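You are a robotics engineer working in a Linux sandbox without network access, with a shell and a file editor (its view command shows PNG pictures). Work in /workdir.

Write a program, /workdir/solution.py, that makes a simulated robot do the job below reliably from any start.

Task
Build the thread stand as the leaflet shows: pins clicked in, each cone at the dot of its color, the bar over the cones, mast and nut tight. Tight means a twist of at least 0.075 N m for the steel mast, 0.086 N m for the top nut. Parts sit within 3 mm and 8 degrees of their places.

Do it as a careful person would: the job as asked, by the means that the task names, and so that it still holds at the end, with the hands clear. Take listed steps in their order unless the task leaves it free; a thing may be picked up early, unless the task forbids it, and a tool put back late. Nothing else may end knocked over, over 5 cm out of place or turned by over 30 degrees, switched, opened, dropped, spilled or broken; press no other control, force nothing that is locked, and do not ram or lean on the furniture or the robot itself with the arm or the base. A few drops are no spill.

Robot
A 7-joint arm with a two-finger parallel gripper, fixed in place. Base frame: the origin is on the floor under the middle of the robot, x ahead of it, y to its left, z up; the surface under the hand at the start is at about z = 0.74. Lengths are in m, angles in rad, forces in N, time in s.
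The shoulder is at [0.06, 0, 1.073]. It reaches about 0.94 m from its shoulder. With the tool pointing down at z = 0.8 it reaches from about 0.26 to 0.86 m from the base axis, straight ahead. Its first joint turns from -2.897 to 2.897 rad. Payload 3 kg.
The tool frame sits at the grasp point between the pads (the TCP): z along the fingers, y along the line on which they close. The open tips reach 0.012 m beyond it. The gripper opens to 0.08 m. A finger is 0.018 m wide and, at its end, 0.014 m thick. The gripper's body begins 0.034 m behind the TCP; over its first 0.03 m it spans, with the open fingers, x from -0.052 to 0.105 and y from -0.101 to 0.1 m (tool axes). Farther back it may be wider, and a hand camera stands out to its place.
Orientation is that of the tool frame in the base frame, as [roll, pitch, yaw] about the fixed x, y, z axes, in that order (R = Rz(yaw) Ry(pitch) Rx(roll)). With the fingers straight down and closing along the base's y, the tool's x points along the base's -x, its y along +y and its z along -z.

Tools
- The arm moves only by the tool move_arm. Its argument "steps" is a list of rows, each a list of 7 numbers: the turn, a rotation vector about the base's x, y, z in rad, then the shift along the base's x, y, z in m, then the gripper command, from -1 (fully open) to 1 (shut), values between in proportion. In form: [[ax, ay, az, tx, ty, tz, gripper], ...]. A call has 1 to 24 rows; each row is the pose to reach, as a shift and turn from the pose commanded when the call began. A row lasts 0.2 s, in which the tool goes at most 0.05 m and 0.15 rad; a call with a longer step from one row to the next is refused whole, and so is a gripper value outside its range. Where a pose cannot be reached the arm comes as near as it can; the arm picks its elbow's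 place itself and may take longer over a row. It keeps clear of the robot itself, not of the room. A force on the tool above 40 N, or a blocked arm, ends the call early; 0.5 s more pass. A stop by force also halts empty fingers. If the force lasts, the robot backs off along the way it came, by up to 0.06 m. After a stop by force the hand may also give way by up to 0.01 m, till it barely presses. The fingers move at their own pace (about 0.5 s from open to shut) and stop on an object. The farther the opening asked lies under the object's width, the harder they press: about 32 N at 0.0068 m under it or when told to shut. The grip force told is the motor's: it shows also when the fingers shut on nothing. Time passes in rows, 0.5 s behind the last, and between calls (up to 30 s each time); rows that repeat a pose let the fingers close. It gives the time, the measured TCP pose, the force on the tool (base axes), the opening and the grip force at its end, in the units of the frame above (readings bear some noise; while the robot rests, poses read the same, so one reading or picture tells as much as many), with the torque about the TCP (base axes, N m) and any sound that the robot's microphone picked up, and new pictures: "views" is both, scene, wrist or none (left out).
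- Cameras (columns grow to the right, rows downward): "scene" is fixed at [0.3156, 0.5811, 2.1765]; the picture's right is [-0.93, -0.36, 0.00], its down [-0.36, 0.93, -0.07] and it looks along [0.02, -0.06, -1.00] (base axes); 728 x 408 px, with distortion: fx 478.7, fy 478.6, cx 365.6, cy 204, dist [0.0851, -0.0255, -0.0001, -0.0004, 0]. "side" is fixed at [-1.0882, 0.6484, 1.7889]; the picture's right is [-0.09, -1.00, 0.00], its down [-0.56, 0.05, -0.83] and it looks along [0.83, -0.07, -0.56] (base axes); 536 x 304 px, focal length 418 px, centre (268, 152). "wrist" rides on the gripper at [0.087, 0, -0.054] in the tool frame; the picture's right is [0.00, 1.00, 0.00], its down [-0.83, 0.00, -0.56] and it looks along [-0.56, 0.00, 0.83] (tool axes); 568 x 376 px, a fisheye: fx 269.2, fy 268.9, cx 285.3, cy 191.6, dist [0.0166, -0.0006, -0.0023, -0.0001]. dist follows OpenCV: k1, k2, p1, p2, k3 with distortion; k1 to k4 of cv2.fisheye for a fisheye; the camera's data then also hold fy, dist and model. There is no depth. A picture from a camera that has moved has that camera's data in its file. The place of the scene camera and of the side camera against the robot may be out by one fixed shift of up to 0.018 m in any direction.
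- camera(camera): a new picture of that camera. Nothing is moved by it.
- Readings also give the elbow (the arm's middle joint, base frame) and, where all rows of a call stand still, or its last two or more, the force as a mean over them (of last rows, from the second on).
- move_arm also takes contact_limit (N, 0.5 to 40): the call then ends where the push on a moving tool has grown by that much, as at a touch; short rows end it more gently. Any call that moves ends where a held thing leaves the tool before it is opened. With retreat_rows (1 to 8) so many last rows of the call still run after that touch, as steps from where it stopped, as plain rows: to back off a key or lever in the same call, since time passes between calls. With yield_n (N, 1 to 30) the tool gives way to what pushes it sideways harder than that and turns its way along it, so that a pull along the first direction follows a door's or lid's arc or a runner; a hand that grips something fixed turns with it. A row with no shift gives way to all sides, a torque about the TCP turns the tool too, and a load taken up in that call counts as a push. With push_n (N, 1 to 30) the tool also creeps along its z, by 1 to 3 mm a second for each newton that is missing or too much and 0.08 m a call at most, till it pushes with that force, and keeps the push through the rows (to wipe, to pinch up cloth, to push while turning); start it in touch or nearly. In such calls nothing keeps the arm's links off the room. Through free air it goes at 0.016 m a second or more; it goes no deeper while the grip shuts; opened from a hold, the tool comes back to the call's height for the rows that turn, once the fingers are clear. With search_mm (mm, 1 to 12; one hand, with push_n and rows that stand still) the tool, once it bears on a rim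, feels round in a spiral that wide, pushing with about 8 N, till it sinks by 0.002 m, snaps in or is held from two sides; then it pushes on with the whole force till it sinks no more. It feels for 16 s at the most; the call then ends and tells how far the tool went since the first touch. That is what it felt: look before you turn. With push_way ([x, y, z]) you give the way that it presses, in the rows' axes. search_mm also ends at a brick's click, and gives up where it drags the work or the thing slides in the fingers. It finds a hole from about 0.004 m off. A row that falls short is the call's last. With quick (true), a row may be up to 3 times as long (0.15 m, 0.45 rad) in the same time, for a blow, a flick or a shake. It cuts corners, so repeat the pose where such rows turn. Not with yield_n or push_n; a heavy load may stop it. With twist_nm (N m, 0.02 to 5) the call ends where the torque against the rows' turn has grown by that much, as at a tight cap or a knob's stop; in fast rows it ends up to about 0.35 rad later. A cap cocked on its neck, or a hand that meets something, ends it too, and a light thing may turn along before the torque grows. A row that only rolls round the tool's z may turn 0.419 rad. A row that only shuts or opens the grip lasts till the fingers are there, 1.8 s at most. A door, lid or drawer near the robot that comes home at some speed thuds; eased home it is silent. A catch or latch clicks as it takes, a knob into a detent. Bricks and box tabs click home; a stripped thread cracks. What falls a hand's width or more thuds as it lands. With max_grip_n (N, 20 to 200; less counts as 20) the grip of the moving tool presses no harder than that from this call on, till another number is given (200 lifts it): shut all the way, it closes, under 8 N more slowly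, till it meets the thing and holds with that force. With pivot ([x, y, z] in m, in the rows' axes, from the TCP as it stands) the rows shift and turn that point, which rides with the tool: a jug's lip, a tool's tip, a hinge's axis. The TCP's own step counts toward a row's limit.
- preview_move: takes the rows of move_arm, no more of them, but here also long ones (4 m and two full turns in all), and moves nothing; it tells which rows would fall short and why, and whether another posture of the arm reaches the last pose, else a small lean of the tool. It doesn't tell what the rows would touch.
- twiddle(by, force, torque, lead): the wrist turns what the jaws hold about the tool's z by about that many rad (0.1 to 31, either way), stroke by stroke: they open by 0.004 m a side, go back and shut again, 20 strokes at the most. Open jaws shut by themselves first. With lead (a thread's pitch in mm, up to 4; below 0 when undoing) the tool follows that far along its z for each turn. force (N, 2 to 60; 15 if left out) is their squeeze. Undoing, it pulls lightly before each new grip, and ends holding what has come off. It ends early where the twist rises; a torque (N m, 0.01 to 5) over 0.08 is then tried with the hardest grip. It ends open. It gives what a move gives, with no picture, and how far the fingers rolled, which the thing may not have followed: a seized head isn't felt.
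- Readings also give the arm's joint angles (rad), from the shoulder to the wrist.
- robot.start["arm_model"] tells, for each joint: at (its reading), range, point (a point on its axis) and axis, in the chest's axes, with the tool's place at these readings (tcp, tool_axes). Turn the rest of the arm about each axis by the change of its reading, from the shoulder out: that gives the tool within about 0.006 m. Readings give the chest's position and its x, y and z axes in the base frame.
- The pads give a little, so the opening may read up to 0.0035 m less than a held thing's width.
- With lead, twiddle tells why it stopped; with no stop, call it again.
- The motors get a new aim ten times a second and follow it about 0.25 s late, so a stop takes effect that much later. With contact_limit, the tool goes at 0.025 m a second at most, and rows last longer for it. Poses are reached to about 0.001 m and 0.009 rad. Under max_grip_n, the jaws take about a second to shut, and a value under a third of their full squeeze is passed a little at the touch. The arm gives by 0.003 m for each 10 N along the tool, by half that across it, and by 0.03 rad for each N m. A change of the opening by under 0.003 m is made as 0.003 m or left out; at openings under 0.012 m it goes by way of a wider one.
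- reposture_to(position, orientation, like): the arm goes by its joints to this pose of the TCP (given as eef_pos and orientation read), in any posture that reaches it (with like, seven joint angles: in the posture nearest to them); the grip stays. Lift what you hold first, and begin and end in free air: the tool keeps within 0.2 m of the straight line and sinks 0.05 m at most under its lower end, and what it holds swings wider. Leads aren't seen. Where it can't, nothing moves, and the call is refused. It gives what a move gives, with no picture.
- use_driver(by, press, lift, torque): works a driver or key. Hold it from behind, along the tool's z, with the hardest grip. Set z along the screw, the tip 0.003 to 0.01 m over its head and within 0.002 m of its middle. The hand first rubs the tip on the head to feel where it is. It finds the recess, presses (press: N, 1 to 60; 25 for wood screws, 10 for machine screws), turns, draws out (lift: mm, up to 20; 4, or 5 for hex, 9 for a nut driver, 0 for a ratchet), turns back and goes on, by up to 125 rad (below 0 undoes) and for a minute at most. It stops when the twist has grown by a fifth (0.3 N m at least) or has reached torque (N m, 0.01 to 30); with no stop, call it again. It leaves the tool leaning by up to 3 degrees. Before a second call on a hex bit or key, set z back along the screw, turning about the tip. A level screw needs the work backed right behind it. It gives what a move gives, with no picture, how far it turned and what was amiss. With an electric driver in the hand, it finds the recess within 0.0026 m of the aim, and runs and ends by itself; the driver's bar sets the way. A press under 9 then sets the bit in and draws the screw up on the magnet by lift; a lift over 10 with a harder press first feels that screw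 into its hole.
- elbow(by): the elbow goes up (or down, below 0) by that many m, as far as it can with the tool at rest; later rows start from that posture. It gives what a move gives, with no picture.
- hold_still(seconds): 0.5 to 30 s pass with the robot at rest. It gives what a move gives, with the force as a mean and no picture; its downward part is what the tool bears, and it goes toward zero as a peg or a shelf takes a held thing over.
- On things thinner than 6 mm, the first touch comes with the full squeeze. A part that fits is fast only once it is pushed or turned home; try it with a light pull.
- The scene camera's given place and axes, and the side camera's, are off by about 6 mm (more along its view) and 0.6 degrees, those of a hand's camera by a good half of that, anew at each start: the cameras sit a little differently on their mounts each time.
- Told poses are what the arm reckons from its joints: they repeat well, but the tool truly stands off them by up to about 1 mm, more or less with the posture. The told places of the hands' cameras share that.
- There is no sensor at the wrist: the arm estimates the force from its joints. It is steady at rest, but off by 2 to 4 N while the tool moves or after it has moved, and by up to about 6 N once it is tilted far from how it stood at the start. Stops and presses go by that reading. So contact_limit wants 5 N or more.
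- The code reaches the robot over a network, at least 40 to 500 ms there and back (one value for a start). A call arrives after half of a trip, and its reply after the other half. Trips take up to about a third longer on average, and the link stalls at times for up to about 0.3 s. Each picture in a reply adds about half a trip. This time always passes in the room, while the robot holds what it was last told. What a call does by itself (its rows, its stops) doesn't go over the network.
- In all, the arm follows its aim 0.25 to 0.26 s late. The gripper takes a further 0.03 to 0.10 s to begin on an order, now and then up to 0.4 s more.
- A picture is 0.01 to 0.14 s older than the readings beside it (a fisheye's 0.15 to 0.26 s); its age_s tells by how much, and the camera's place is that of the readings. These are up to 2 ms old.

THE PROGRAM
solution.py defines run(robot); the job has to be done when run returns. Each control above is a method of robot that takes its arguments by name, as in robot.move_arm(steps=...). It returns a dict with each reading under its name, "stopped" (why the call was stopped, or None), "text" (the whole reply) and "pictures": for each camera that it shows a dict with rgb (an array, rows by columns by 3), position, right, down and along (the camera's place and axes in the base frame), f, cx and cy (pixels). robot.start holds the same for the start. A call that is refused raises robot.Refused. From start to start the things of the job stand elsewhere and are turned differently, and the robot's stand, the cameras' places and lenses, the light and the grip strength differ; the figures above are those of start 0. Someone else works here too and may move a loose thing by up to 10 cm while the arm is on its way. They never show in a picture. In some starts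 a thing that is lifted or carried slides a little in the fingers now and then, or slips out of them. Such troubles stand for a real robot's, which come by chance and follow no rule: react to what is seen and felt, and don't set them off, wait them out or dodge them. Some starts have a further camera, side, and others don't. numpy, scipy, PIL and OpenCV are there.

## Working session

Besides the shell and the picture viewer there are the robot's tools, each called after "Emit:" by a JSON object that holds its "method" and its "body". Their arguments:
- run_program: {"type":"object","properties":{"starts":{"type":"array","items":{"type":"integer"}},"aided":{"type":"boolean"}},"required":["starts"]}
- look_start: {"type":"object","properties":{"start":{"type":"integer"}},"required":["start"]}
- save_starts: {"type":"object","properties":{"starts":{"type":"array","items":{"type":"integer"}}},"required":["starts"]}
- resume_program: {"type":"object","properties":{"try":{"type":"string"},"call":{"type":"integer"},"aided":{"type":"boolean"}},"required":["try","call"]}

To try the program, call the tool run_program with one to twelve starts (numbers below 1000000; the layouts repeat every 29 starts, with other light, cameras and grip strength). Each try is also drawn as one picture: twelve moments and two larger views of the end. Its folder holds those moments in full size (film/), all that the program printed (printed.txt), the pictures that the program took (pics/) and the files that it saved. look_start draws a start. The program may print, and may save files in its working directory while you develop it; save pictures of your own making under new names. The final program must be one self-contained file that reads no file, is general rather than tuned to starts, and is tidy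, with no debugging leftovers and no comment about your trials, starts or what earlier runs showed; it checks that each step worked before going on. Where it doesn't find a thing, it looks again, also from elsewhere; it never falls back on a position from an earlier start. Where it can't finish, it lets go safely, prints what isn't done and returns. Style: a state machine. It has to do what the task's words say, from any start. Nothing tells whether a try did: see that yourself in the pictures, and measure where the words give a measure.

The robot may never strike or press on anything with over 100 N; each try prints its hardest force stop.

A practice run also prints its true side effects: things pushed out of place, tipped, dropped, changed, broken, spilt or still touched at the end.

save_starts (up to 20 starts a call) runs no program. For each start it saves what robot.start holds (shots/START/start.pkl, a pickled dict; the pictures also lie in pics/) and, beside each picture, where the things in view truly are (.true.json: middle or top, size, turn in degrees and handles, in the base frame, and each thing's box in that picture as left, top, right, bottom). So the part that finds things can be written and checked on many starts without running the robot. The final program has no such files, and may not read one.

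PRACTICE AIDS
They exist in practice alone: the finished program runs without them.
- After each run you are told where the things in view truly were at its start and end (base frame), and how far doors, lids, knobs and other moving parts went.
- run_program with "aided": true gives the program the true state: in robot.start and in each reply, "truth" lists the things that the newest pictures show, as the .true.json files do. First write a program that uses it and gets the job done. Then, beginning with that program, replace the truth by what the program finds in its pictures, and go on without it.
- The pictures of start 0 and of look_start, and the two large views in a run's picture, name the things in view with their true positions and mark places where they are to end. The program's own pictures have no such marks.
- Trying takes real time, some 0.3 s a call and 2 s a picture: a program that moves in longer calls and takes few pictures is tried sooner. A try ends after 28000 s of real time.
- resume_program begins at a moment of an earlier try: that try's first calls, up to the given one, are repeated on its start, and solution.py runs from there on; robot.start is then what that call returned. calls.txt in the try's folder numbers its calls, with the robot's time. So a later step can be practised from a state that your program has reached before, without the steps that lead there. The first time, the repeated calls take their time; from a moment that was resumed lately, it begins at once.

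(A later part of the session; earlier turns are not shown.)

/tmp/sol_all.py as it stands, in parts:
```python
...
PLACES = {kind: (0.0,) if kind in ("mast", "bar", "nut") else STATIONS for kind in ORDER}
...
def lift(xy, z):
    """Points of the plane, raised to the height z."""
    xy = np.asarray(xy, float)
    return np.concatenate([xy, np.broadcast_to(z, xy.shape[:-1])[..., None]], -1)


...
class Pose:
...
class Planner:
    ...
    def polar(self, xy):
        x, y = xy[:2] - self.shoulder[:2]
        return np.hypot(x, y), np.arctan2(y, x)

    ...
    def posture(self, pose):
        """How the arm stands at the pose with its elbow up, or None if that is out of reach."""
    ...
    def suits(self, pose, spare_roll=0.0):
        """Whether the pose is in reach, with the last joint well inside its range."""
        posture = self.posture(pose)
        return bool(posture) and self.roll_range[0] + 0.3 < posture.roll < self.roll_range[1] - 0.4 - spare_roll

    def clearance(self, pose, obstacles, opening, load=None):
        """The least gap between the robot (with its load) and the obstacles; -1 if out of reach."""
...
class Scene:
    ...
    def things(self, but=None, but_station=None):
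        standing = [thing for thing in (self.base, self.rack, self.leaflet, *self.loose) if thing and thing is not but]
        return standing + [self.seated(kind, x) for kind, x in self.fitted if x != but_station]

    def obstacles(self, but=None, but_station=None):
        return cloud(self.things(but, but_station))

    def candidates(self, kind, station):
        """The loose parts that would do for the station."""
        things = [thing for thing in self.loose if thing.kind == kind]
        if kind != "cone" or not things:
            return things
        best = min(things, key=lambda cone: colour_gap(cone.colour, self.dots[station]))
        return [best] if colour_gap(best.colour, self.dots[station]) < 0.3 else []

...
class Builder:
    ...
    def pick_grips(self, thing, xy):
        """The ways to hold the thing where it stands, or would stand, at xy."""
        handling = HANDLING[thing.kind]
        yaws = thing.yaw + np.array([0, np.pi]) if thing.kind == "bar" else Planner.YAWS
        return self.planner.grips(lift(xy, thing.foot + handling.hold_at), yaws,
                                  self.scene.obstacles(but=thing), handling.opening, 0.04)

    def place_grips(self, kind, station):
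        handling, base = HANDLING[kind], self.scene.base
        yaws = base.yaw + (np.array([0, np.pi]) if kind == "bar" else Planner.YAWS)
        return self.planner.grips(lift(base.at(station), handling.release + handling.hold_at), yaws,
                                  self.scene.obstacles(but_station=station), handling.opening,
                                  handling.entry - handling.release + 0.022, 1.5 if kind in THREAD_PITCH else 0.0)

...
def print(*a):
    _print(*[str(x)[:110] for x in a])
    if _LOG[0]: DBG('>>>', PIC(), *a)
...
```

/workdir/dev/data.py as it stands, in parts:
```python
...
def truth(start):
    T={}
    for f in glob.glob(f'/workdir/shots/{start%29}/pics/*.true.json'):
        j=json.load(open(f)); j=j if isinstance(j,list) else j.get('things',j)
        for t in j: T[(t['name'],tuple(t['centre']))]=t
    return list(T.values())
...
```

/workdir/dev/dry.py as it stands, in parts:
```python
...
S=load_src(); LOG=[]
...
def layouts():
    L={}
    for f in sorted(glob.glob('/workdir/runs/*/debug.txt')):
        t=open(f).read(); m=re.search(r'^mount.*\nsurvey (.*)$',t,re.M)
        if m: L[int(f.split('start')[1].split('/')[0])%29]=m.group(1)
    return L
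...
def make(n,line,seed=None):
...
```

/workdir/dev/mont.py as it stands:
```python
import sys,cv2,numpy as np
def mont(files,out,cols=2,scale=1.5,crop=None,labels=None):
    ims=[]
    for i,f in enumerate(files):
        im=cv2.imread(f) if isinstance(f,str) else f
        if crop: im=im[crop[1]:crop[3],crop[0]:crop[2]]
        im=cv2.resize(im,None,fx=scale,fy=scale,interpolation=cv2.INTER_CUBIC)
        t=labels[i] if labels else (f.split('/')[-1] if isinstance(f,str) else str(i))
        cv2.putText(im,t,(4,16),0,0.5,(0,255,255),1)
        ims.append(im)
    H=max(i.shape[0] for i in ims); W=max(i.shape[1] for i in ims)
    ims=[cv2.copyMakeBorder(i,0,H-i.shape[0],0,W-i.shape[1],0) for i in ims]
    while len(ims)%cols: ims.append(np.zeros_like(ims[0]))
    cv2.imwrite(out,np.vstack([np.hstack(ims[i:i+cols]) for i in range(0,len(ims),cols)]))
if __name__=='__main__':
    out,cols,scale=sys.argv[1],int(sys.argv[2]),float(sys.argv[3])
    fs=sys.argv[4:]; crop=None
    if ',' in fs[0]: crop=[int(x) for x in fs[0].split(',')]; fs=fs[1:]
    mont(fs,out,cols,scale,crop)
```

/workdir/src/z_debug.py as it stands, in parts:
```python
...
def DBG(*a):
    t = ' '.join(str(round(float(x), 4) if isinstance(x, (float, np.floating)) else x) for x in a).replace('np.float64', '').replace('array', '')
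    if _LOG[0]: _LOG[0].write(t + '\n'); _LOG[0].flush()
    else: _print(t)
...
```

```bash
cd /workdir; cat > /tmp/t1.py <<'E'
import sys; sys.path.insert(0,'/workdir/dev')
from dry import *
L=layouts()
def at(n,kind):
    B=make(n,L[n]); c=B.scene
    for k in S.ORDER:
        if k==kind: break
        for x in S.PLACES[k]:
            t=c.candidates(k,x)[0]; c.loose.remove(t); c.fitted.append((k,x))
    return B
if __name__=='__main__':
  for n in (9,27):
    B=at(n,'bar'); c=B.scene; t=c.candidates('bar',0)[0]
    print(n,'bar',t.xy,B.planner.polar(t.xy),np.degrees(t.yaw),'base',c.base.xy,B.planner.polar(c.base.xy),np.degrees(c.base.yaw))
    print(' pick',[round(m,2) for m,_ in B.pick_grips(t,t.xy)]); print(' place',[round(m,2) for m,_ in B.place_grips('bar',0.0)])
    for yaw in (t.yaw,t.yaw+np.pi):
        p=S.Pose(S.lift(t.xy,0.7547),yaw); po=B.planner.posture(p); print('  ',po and (po.roll,po.stretch),B.planner.suits(p),B.planner.clearance(p,c.obstacles(but=t),0.036))
    print([(u.kind,u.xy.round(3)) for u in c.things()])
  for n,k in ((0,'pad'),(11,'pad'),(2,'holder')):
    B=at(n,k); c=B.scene
    print(n,L[n])
    for t in c.candidates(k,0):
        print(' ',k,t.xy,np.round(B.planner.polar(t.xy),3),[round(m,2) for m,_ in B.pick_grips(t,t.xy)])
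    for x in S.STATIONS: print('  place',x,[round(m,2) for m,_ in B.place_grips(k,x)])
E
time python3 /tmp/t1.py 2>&1 | sed 's/np.float64//g'
```

```text
9 bar [0.46 0.27] ((0.482047041837205), (0.5998184506646294)) 134.0 base [0.54 0.34] ((0.5865701855225852), (0.6185221310163351)) 311.0
 pick [0.0, 0.0, 0.0, 0.0, 0.0, 0.0, 0.0, 0.0, 0.0, 0.0, 0.0, 0.0, 0.0, 0.0, 0.0, 0.0, 0.0]
 place [(0.98), (0.98), (0.98), (0.98), (0.97), (0.97), (0.97), (0.97), (0.97), (0.96), (0.96), (0.96), (0.96), (0.96), (0.95), (0.95), (0.95)]
   None False -1.0
   None False -1.0
[('base', array([0.54, 0.34])), ('rack', array([0.36, 0.59])), ('leaflet', array([0.72, 0.48])), ('bar', array([0.46, 0.27])), ('cone', array([0.82, 0.11])), ('cone', array([ 0.68, -0.03])), ('holder', array([0.27, 0.21])), ('nut', array([0.47, 0.05])), ('mast', array([0.54, 0.34])), ('pin', array([0.46, 0.43])), ('pin', array([0.5 , 0.38])), ('pin', array([0.57, 0.3 ])), ('pin', array([0.62, 0.25])), ('pad', array([0.46, 0.43])), ('pad', array([0.5 , 0.38])), ('pad', array([0.57, 0.3 ])), ('pad', array([0.62, 0.25])), ('holder', array([0.46, 0.43])), ('holder', array([0.5 , 0.38])), ('holder', array([0.57, 0.3 ])), ('holder', array([0.62, 0.25])), ('cone', array([0.46, 0.43])), ('cone', array([0.5 , 0.38])), ('cone', array([0.57, 0.3 ])), ('cone', array([0.62, 0.25]))]
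27 bar [0.43 0.3 ] ((0.4801656319896292), (0.6775576089655571)) 136.0 base [0.51 0.39] ((0.5959967064875443), (0.7045285818181701)) 136.0
 pick [0.0, 0.0, 0.0, 0.0, 0.0, 0.0, 0.0, 0.0, 0.0, 0.0, 0.0, 0.0, 0.0, 0.0, 0.0, 0.0, 0.0]
 place [(0.98), (0.98), (0.98), (0.98), (0.97), (0.97), (0.97), (0.97), (0.97), (0.96), (0.96), (0.96), (0.96), (0.96), (0.95), (0.95), (0.95)]
   None False -1.0
   None False -1.0
[('base', array([0.51, 0.39])), ('rack', array([0.36, 0.67])), ('leaflet', array([0.74, 0.56])), ('bar', array([0.43, 0.3 ])), ('cone', array([0.71, 0.08])), ('cone', array([0.86, 0.22])), ('nut', array([0.55, 0.14])), ('mast', array([0.51, 0.39])), ('pin', array([0.6, 0.3])), ('pin', array([0.55, 0.35])), ('pin', array([0.47, 0.42])), ('pin', array([0.42, 0.47])), ('pad', array([0.6, 0.3])), ('pad', array([0.55, 0.35])), ('pad', array([0.47, 0.42])), ('pad', array([0.42, 0.47])), ('holder', array([0.6, 0.3])), ('holder', array([0.55, 0.35])), ('holder', array([0.47, 0.42])), ('holder', array([0.42, 0.47])), ('cone', array([0.6, 0.3])), ('cone', array([0.55, 0.35])), ('cone', array([0.47, 0.42])), ('cone', array([0.42, 0.47]))]
0 base(0.346,0.417,315) rack(0.173,0.669,120) leaf(0.387,0.632,322) bar(0.199,0.300,128) pin(0.218,0.592,120) pin(0.197,0.628,120) pin(0.176,0.665,120) pin(0.154,0.701,120) mast(0.128,0.746,120) cone(0.535,0.288) cone(0.434,0.167) cone(0.558,0.147) cone(0.643,0.220) cone(0.501,0.078) cone(0.706,0.394) pad(0.383,0.526) pad(0.113,0.495) pad(-0.074,0.639) pad(0.180,0.843) hold(0.383,0.241) hold(0.525,0.390) hold(0.204,0.412) hold(0.050,0.542) nut(0.325,0.160)
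  pad [0.38 0.53] [0.62 1.02] [0.0, 0.0, (0.45), (0.76), (0.78), (0.8), (0.88), 0.0, 0.0, 0.0, 0.0, 0.0, 0.0, 0.0, 0.0, 0.0, 0.0]
  pad [0.11 0.49] [0.5  1.46] [(0.28), (0.62), (0.81), (0.87), (0.91), (0.93), (0.94), (0.94), (0.93), (0.94), 0.0, (0.84), (0.87), (0.82), (0.78), (0.67), 0.0]
  pad [-0.07  0.64] [0.65 1.78] [(0.28), (0.63), (0.83), (0.93), (0.97), (0.98), (0.99), (1.0), (1.0), (1.0), (1.0), (1.0), (0.99), (0.96), (0.89), (0.71), 0.0]
  pad [0.18 0.84] [0.85 1.43] [0.0, 0.0, 0.0, 0.0, 0.0, 0.0, 0.0, 0.0, 0.0, 0.0, 0.0, 0.0, 0.0, 0.0, 0.0, 0.0, 0.0]
  place -0.125 [(0.98), (0.98), (0.98), (0.98), (0.99), (0.99), (0.98), (0.98), (0.97), (0.97), (0.96), (0.92), (0.92), (0.91), (0.89), (0.88), (0.84)]
  place -0.055 [0.0, 0.0, 0.0, (0.47), (0.35), (0.3), (0.27), (0.17), 0.0, (0.53), 0.0, 0.0, 0.0, 0.0, 0.0, 0.0, 0.0]
  place 0.055 [0.0, 0.0, 0.0, (0.46), 0.0, 0.0, 0.0, 0.0, (0.41), (0.64), (0.32), 0.0, 0.0, 0.0, 0.0, 0.0, (0.31)]
  place 0.125 [0.0, (0.19), (0.37), (0.7), (0.86), (0.92), (0.76), (0.85), (0.78), (0.73), (0.87), (0.3), 0.0, 0.0, (0.41), (0.82), (0.8)]
11 base(0.558,0.408,313) rack(0.352,0.662,138) leaf(0.761,0.484,304) bar(0.441,0.304,136) pin(0.418,0.603,138) pin(0.387,0.631,138) pin(0.356,0.659,138) pin(0.324,0.687,138) mast(0.286,0.722,138) cone(0.710,0.242) cone(0.656,0.145) cone(0.793,0.282) cone(0.714,0.078) cone(0.856,0.219) cone(0.790,0.116) pad(0.207,0.657) pad(0.324,0.559) pad(0.194,0.489) pad(0.466,0.776) hold(0.532,0.580) hold(0.595,0.229) hold(0.329,0.444) hold(0.549,0.695) nut(0.580,0.118)
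  pad [0.21 0.66] [0.67 1.35] [(0.27), (0.62), (0.82), (0.91), (0.95), (0.96), (0.96), (0.96), (0.94), (0.91), (0.94), (0.95), (0.96), (0.94), (0.87), (0.7), 0.0]
  pad [0.32 0.56] [0.62 1.13] [(0.28), (0.61), (0.63), (0.67), (0.7), (0.73), (0.75), (0.77), (0.79), (0.86), (0.91), (0.95), (0.78), (0.76), (0.74), (0.43), 0.0]
  pad [0.19 0.49] [0.51 1.3 ] [(0.28), (0.63), (0.83), (0.93), (0.97), (0.99), (0.99), (1.0), (1.0), (1.0), 0.0, (0.94), (0.93), (0.9), (0.86), (0.7), 0.0]
  pad [0.47 0.78] [0.88 1.09] [0.0, 0.0, 0.0, 0.0, 0.0, 0.0, 0.0, 0.0, 0.0, 0.0, 0.0, 0.0, 0.0, 0.0, 0.0, 0.0, 0.0]
  place -0.125 [(0.97), (0.98), (0.98), (0.98), (0.98), (0.98), (0.98), (0.98), (0.97), (0.96), (0.95), (0.95), (0.94), (0.93), (0.93), (0.93), (0.81)]
  place -0.055 [0.0, 0.0, 0.0, (0.47), (0.6), (0.6), (0.6), (0.69), (0.75), (0.66), (0.27), 0.0, 0.0, 0.0, 0.0, (0.46), 0.0]
  place 0.055 [0.0, 0.0, 0.0, (0.46), (0.29), (0.44), (0.56), 0.0, 0.0, (0.57), (0.23), (0.59), (0.6), (0.72), (0.6), (0.45), (0.39)]
  place 0.125 [0.0, 0.0, 0.0, (0.56), (0.72), (0.74), (0.48), (0.69), (0.83), (0.66), 0.0, (0.68), (0.92), (0.89), (0.85), (0.79), (0.79)]
2 base(0.547,0.353,313) rack(0.441,0.686,142) leaf(0.746,0.466,314) bar(0.466,0.274,130) pin(0.513,0.633,142) pin(0.479,0.658,142) pin(0.446,0.683,142) pin(0.412,0.708,142) mast(0.371,0.740,142) cone(0.720,0.113) cone(0.714,0.007) cone(0.757,0.196) cone(0.812,0.040) cone(0.855,0.149) cone(0.660,0.061) pad(0.284,0.416) pad(0.212,0.706) pad(0.243,0.537) pad(0.142,0.592) hold(0.659,0.390) hold(0.350,0.276) hold(0.558,0.555) hold(0.873,0.271) nut(0.545,0.106)
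  holder [0.66 0.39] [0.71 0.58] [(0.39), (0.43), (0.64), (0.73), (0.8), (0.68), (0.61), (0.33), 0.0, 0.0, 0.0, 0.0, 0.0, (0.31), (0.48), (0.65), (0.53)]
  holder [0.35 0.28] [0.4  0.76] [(0.73), (0.88), (0.95), (0.98), (0.99), (0.99), (1.0), (1.0), 0.0, 0.0, 0.0, 0.0, 0.0, (0.91), (0.92), (0.87), (0.55)]
  holder [0.56 0.56] [0.75 0.84] [0.0, 0.0, (0.57), (0.87), (0.7), (0.79), (0.84), (0.87), (0.88), (0.91), (0.9), (0.91), (0.93), (0.94), (0.84), (0.78), (0.57)]
  holder [0.87 0.27] [0.86 0.32] [0.0, 0.0, 0.0, 0.0, 0.0, 0.0, 0.0, 0.0, 0.0, 0.0, 0.0, 0.0, 0.0, 0.0, 0.0, 0.0, 0.0]
  place -0.125 [(0.98), (0.98), (0.98), (0.99), (0.99), (0.99), (0.99), (0.98), (0.97), (0.96), (0.95), (0.95), (0.93), (0.93), (0.93), (0.93), (0.84)]
  place -0.055 [(0.2), 0.0, 0.0, (0.46), (0.6), (0.6), (0.6), (0.63), (0.75), (0.66), (0.26), 0.0, 0.0, 0.0, 0.0, 0.0, 0.0]
  place 0.055 [(0.17), 0.0, 0.0, (0.45), 0.0, 0.0, 0.0, (0.48), (0.25), (0.33), (0.17), (0.59), (0.6), (0.71), (0.39), 0.0, (0.29)]
  place 0.125 [(0.89), (0.91), (0.95), (0.95), (0.96), (0.9), (0.41), (0.58), (0.83), (0.25), 0.0, (0.26), (0.91), (0.77), (0.41), (0.88), (0.89)]
real	0m26.358s
user	0m26.018s
sys	0m0.209s
```

```bash
cd /workdir; grep -n "def posture" -A22 old_src/e_plan.py; grep -n "STRETCH" old_src/*.py; python3 -c "
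import pickle;s=pickle.load(open('shots/0/start.pkl','rb'));print(s['arm_model'])"; grep -h "== bar" runs/*/debug.txt
```

```text
124:    def posture(self, pose, spare_roll=0.0):
125-        """With the elbow up: the wrist, the forearm's axis, the way to the hand's axis and the stretch; or None."""
126-        x, y, z = pose.axes.T
127-        forearm = unit(lift(heading(self.polar(pose.position)[1]), -0.3))
128-        for _ in range(5):
129-            outward = unit(forearm - z * (forearm @ z))
130-            wrist = pose.position - self.HAND_LENGTH * z - self.WRIST_OFFSET * outward
131-            stretch = np.linalg.norm(wrist - self.shoulder)
132-            line = (wrist - self.shoulder) / stretch
133-            cosine = (stretch ** 2 + self.FOREARM ** 2 - self.UPPER_ARM ** 2) / (2 * stretch * self.FOREARM)
134-            bend = np.arccos(np.clip(cosine, -1, 1)) + self.FOREARM_BEND
135-            forearm = line * np.cos(bend) - unit(UP - line * line[2]) * np.sin(bend)
136-        roll = self.roll(np.arctan2(outward @ y, -outward @ x))
137-        if (not 0.24 < stretch < self.FULL_STRETCH or forearm @ z > np.cos(0.35)
138-                or not self.roll_range[0] + 0.25 < roll < self.roll_range[1] - 0.25 - spare_roll):
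139-            return None
140-        return wrist, forearm, outward, stretch
141-
142-    def clearance(self, pose, obstacles, opening, load=None, spare_roll=0.0):
143-        """The least gap between the robot (with its load) and the obstacles; -1 if out of reach."""
144-        posture = self.posture(pose, spare_roll)
145-        if posture is None:
146-            return -1.0
old_src/e_plan.py:104:    WRIST_OFFSET, HAND_LENGTH, FULL_STRETCH = 0.088, 0.207, 0.709
old_src/e_plan.py:137:        if (not 0.24 < stretch < self.FULL_STRETCH or forearm @ z > np.cos(0.35)
{'at': [1.04371, -0.21834, 0.01449, 2.54783, 0.00384, 0.81315, 1.05331], 'range': [[-2.86234, 2.86234], [-1.72788, 1.72788], [-2.86234, 2.86234], [0.10472, 3.03687], [-2.86234, 2.86234], [-0.57596, 3.12414], [-3.64774, 2.07694]], 'point': [[0.06, 0.0, 0.0], [0.06, 0.0, 0.0], [0.0256, -0.0591, 0.3085], [0.0651, 0.0111, 0.3264], [0.2302, 0.303, 0.122], [0.2302, 0.303, 0.122], [0.2736, 0.3795, 0.0149]], 'axis': [[0.0, 0.0, 1.0], [-0.8643, 0.503, 0.0], [-0.1089, -0.1872, 0.9763], [-0.8713, 0.4907, -0.0031], [0.358, 0.6313, -0.688], [-0.8701, 0.493, -0.0004], [-0.0002, -0.0012, -1.0]], 'slides': [False, False, False, False, False, False, False], 'tcp': [0.2736, 0.3793, -0.0851], 'tool_axes': [[-1.0, -0.002, 0.0002], [-0.002, 1.0, -0.0012], [-0.0002, -0.0012, -1.0]]}
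== bar 0.0 from [0.28 0.31] r 0.38 tilt -25 merit 0.77 rel -106 -> 95
== bar 0.0 from [0.28 0.31] r 0.38 tilt -25 merit 0.76 rel -106 -> 95
== bar 0.0 from [0.2 0.3] r 0.33 tilt -20 merit 0.85 rel 63 -> 79
== bar 0.0 from [0.44 0.3 ] r 0.49 tilt 12 merit 0.85 rel 97 -> 94
== bar 0.0 from [0.38 0.37] r 0.49 tilt -8 merit 0.86 rel 60 -> 92
== bar 0.0 from [0.26 0.3 ] r 0.36 tilt -20 merit 0.76 rel 77 -> 80
== bar 0.0 from [0.22 0.35] r 0.39 tilt -16 merit 0.87 rel 63 -> 84
```

```bash
cd /workdir; ls shots | tr '\n' ' '; cat dev/data.py; cat > /tmp/t2.py <<'E'
import sys; sys.path.insert(0,'/workdir/dev')
from dry import *
L=layouts()
for n in (0,9,27,12):
    T=truth(n); print(n,L[n][:110])
    for t in T:
        if any(k in t['name'] for k in ('leaflet','rack','base','bar')): print('   ',t)
print([t['name'] for t in truth(0)])
for n in range(29): print(n,len(truth(n)),end='; ')
E
python3 /tmp/t2.py
```

```text
0 1 10 11 12 13 14 15 16 17 18 19 2 20 21 22 23 24 25 26 27 28 29 3 30 31 32 33 34 35 36 37 38 39 4 5 6 7 8 9 import sys,glob,json,pickle,cv2,numpy as np
sys.path.insert(0,'/workdir/dev')
from mont import mont
def load_src():
    import types
    m=types.ModuleType('sol'); sys.modules['sol']=m
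    code=''.join(open(f).read() for f in sorted(glob.glob('/workdir/src/[a-z]_*.py')))
    open('/tmp/sol_all.py','w').write(code)
    exec(compile(code,'/tmp/sol_all.py','exec'),m.__dict__); return m
def pic(f):
    j=json.load(open(f.replace('.png','.json'))); j['rgb']=cv2.imread(f)[...,::-1].copy(); j['file']=f; return j
def pics(run,cam='wrist'):
    return [pic(f) for f in sorted(glob.glob(f'/workdir/runs/{run}/pics/*_{cam}.png'))]
def truth(start):
    T={}
    for f in glob.glob(f'/workdir/shots/{start%29}/pics/*.true.json'):
        j=json.load(open(f)); j=j if isinstance(j,list) else j.get('things',j)
        for t in j: T[(t['name'],tuple(t['centre']))]=t
    return list(T.values())
def tobgr(c):
    L,a,b=np.moveaxis(c,-1,0); r=L+(a+b)/3; 
    im=np.exp(np.dstack([r-a,r-b,r]))*np.array([170,150,125])
    return np.nan_to_num(im).clip(0,255).astype(np.uint8)
def wrist_files(run):
    r=glob.glob(f'/workdir/runs/{run}*')[0]
    return sorted(glob.glob(r+'/pics/*_wrist.png'),key=lambda f:int(f.split('/')[-1].split('_')[0]))
def replay(S,run,n=None,survey=True):
    """Builder after explore+survey from a run's pictures"""
    import re
    r=glob.glob(f'/workdir/runs/{run}*')[0]; st=int(r.split('start')[-1])
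    if n is None: n=int(re.search(r'views (\d+)',open((glob.glob(r+'/debug.txt')+[r+'/printed.txt'])[0]).read()).group(1))
    class R: pass
    F=wrist_files(run); rb=R(); rb.start=pickle.load(open(f'/workdir/shots/{st%29}/start.pkl','rb')); rb.start['pictures']['wrist']=pic(F[0]); B=S.Builder(rb)
    P=[pic(f) for f in F[1:n+1]]; B.table=np.median([S.table_colour(p) for p in P[:6]],0)
    V=[S.View(p,B.mount,B.table) for p in P]
    B.mount,B.base=S.calibrate(V,B.find_base(V),np.zeros(6))
    B.white=S.plate_colour(V,B.base,0.09,0.03); B.dots={x:S.plate_colour(V,B.base,x,-0.04)-B.white for x in S.STATIONS}; B.views=V; B.V=V
    B.get=lambda i:S.View(pic(F[i]),B.mount,B.table)
    if survey: B.survey()
    return B
def checkpoints(S,run):
    from resume import states
    return [(n,name,S._load(blob),p) for n,name,blob,p in states(run)]
0 base(0.346,0.417,315) rack(0.173,0.669,120) leaf(0.387,0.632,322) bar(0.199,0.300,128) pin(0.218,0.592,120) pi
    {'name': 'thread stand base', 'centre': [0.347, 0.417, 0.754], 'size': [0.33, 0.104, 0.028], 'yaw': -45.0, 'tilt': 0, 'foot_top_z': [0.74, 0.768], 'box': [340, 123, 414, 235]}
    {'name': 'thread guide bar', 'centre': [0.197, 0.297, 0.745], 'size': [0.28, 0.018, 0.01], 'yaw': 128.0, 'tilt': 0, 'foot_top_z': [0.74, 0.75], 'box': [436, 158, 454, 205]}
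9 base(0.538,0.340,311) rack(0.358,0.590,134) leaf(0.722,0.476,310) bar(0.458,0.272,134) pin(0.421,0.527,134) pi
    {'name': 'thread stand base', 'centre': [0.539, 0.34, 0.754], 'size': [0.33, 0.104, 0.028], 'yaw': -49.0, 'tilt': 0, 'foot_top_z': [0.74, 0.768], 'box': [318, 148, 453, 201]}
    {'name': 'thread guide bar', 'centre': [0.46, 0.272, 0.745], 'size': [0.28, 0.018, 0.01], 'yaw': -47.0, 'tilt': 0, 'foot_top_z': [0.74, 0.75], 'box': [332, 212, 389, 226]}
27 base(0.514,0.386,136) rack(0.362,0.665,118) leaf(0.738,0.557,312) bar(0.434,0.301,136) pin(0.402,0.586,118) pi
    {'name': 'thread stand base', 'centre': [0.514, 0.387, 0.754], 'size': [0.33, 0.104, 0.028], 'yaw': 136.0, 'tilt': 0, 'foot_top_z': [0.74, 0.768], 'box': [334, 154, 421, 253]}
    {'name': 'thread guide bar', 'centre': [0.435, 0.302, 0.745], 'size': [0.28, 0.018, 0.01], 'yaw': -44.0, 'tilt': 0, 'foot_top_z': [0.74, 0.75], 'box': [320, 188, 376, 262]}
12 base(0.411,0.396,323) rack(0.352,0.693,130) leaf(0.548,0.607,310) bar(0.284,0.307,128) pin(0.409,0.625,130) pi
    {'name': 'thread stand base', 'centre': [0.412, 0.396, 0.754], 'size': [0.33, 0.104, 0.028], 'yaw': -37.0, 'tilt': 0, 'foot_top_z': [0.74, 0.768], 'box': [270, 153, 390, 232]}
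    {'name': 'thread guide bar', 'centre': [0.282, 0.308, 0.745], 'size': [0.28, 0.018, 0.01], 'yaw': -52.0, 'tilt': 0, 'foot_top_z': [0.74, 0.75], 'box': [328, 120, 400, 181]}
['thread stand base', 'felt pad', 'cone holder', 'yellow thread cone', 'felt pad', 'cone holder', 'green thread cone', 'felt pad', 'cone holder', 'red thread cone', 'felt pad', 'cone holder', 'blue thread cone', 'thread guide bar', 'spool pin', 'spool pin']
0 16; 1 16; 2 16; 3 16; 4 16; 5 16; 6 16; 7 16; 8 16; 9 16; 10 16; 11 16; 12 16; 13 16; 14 16; 15 16; 16 16; 17 16; 18 16; 19 16; 20 16; 21 16; 22 16; 23 16; 24 16; 25 16; 26 16; 27 16; 28 16; 
```

Emit:
{"method": "run_program", "body": {"starts": [17]}}

```text
start 17: the program ran to its end; ended at 2086 s after 631 calls; force stops 0; side effects: none; picture: runs/023_start17/film.png
truly, at the start (base frame, m): thread stand base middle [0.432, 0.381, 0.754], turned -48.0 degrees; felt pad middle [0.137, 0.661, 0.744], turned -111.0 degrees; cone holder middle [0.368, 0.695, 0.756], turned 123.0 degrees; yellow thread cone middle [0.686, 0.11, 0.796], turned -37.0 degrees; felt pad middle [0.076, 0.496, 0.744], turned 5.0 degrees; cone holder middle [0.25, 0.519, 0.756], turned 142.0 degrees; green thread cone middle [0.619, 0.189, 0.796], turned 35.0 degrees; felt pad middle [0.518, 0.457, 0.744], turned -60.0 degrees; cone holder middle [0.52, 0.003, 0.756], turned 12.0 degrees; red thread cone middle [0.572, 0.136, 0.796], turned -42.0 degrees; felt pad middle [0.46, 0.526, 0.744], turned -40.0 degrees; cone holder middle [0.612, 0.468, 0.756], turned -41.0 degrees; blue thread cone middle [0.679, 0.351, 0.796], turned 41.0 degrees; thread guide bar middle [0.25, 0.297, 0.745], turned 144.0 degrees; spool pin middle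 [0.347, 0.614, 0.788], turned -45.0 degrees; spool pin middle [0.318, 0.644, 0.788], turned -45.0 degrees
truly, at the end (base frame, m): thread stand base middle [0.432, 0.381, 0.754], turned -48.0 degrees; felt pad middle [0.47, 0.34, 0.758], turned -178.0 degrees; cone holder middle [0.348, 0.474, 0.778], turned 166.0 degrees; yellow thread cone middle [0.348, 0.475, 0.818], turned 55.0 degrees; felt pad middle [0.395, 0.422, 0.758], turned 57.0 degrees; cone holder middle [0.47, 0.341, 0.778], turned 35.0 degrees; green thread cone middle [0.395, 0.422, 0.818], turned 57.0 degrees; felt pad middle [0.516, 0.288, 0.758], turned -118.0 degrees; cone holder middle [0.516, 0.289, 0.778], turned 23.0 degrees; red thread cone middle [0.469, 0.341, 0.818], turned -150.0 degrees; felt pad middle [0.348, 0.475, 0.758], turned -28.0 degrees; cone holder middle [0.395, 0.422, 0.778], turned 70.0 degrees; blue thread cone middle [0.517, 0.289, 0.818], turned -17.0 degrees; thread guide bar middle [0.432, 0.382, 0.964], turned 131.0 degrees; spool pin middle [0.395, 0.422, 0.787], turned 65.0 degrees; spool pin middle [0.469, 0.34, 0.787], turned 7.0 degrees
pick: the fingers did not get round the pad
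inspect: the holder is no longer where it was
pick: the nut is no longer where it was
pick: the nut is no longer where it was
The stand is built.
```

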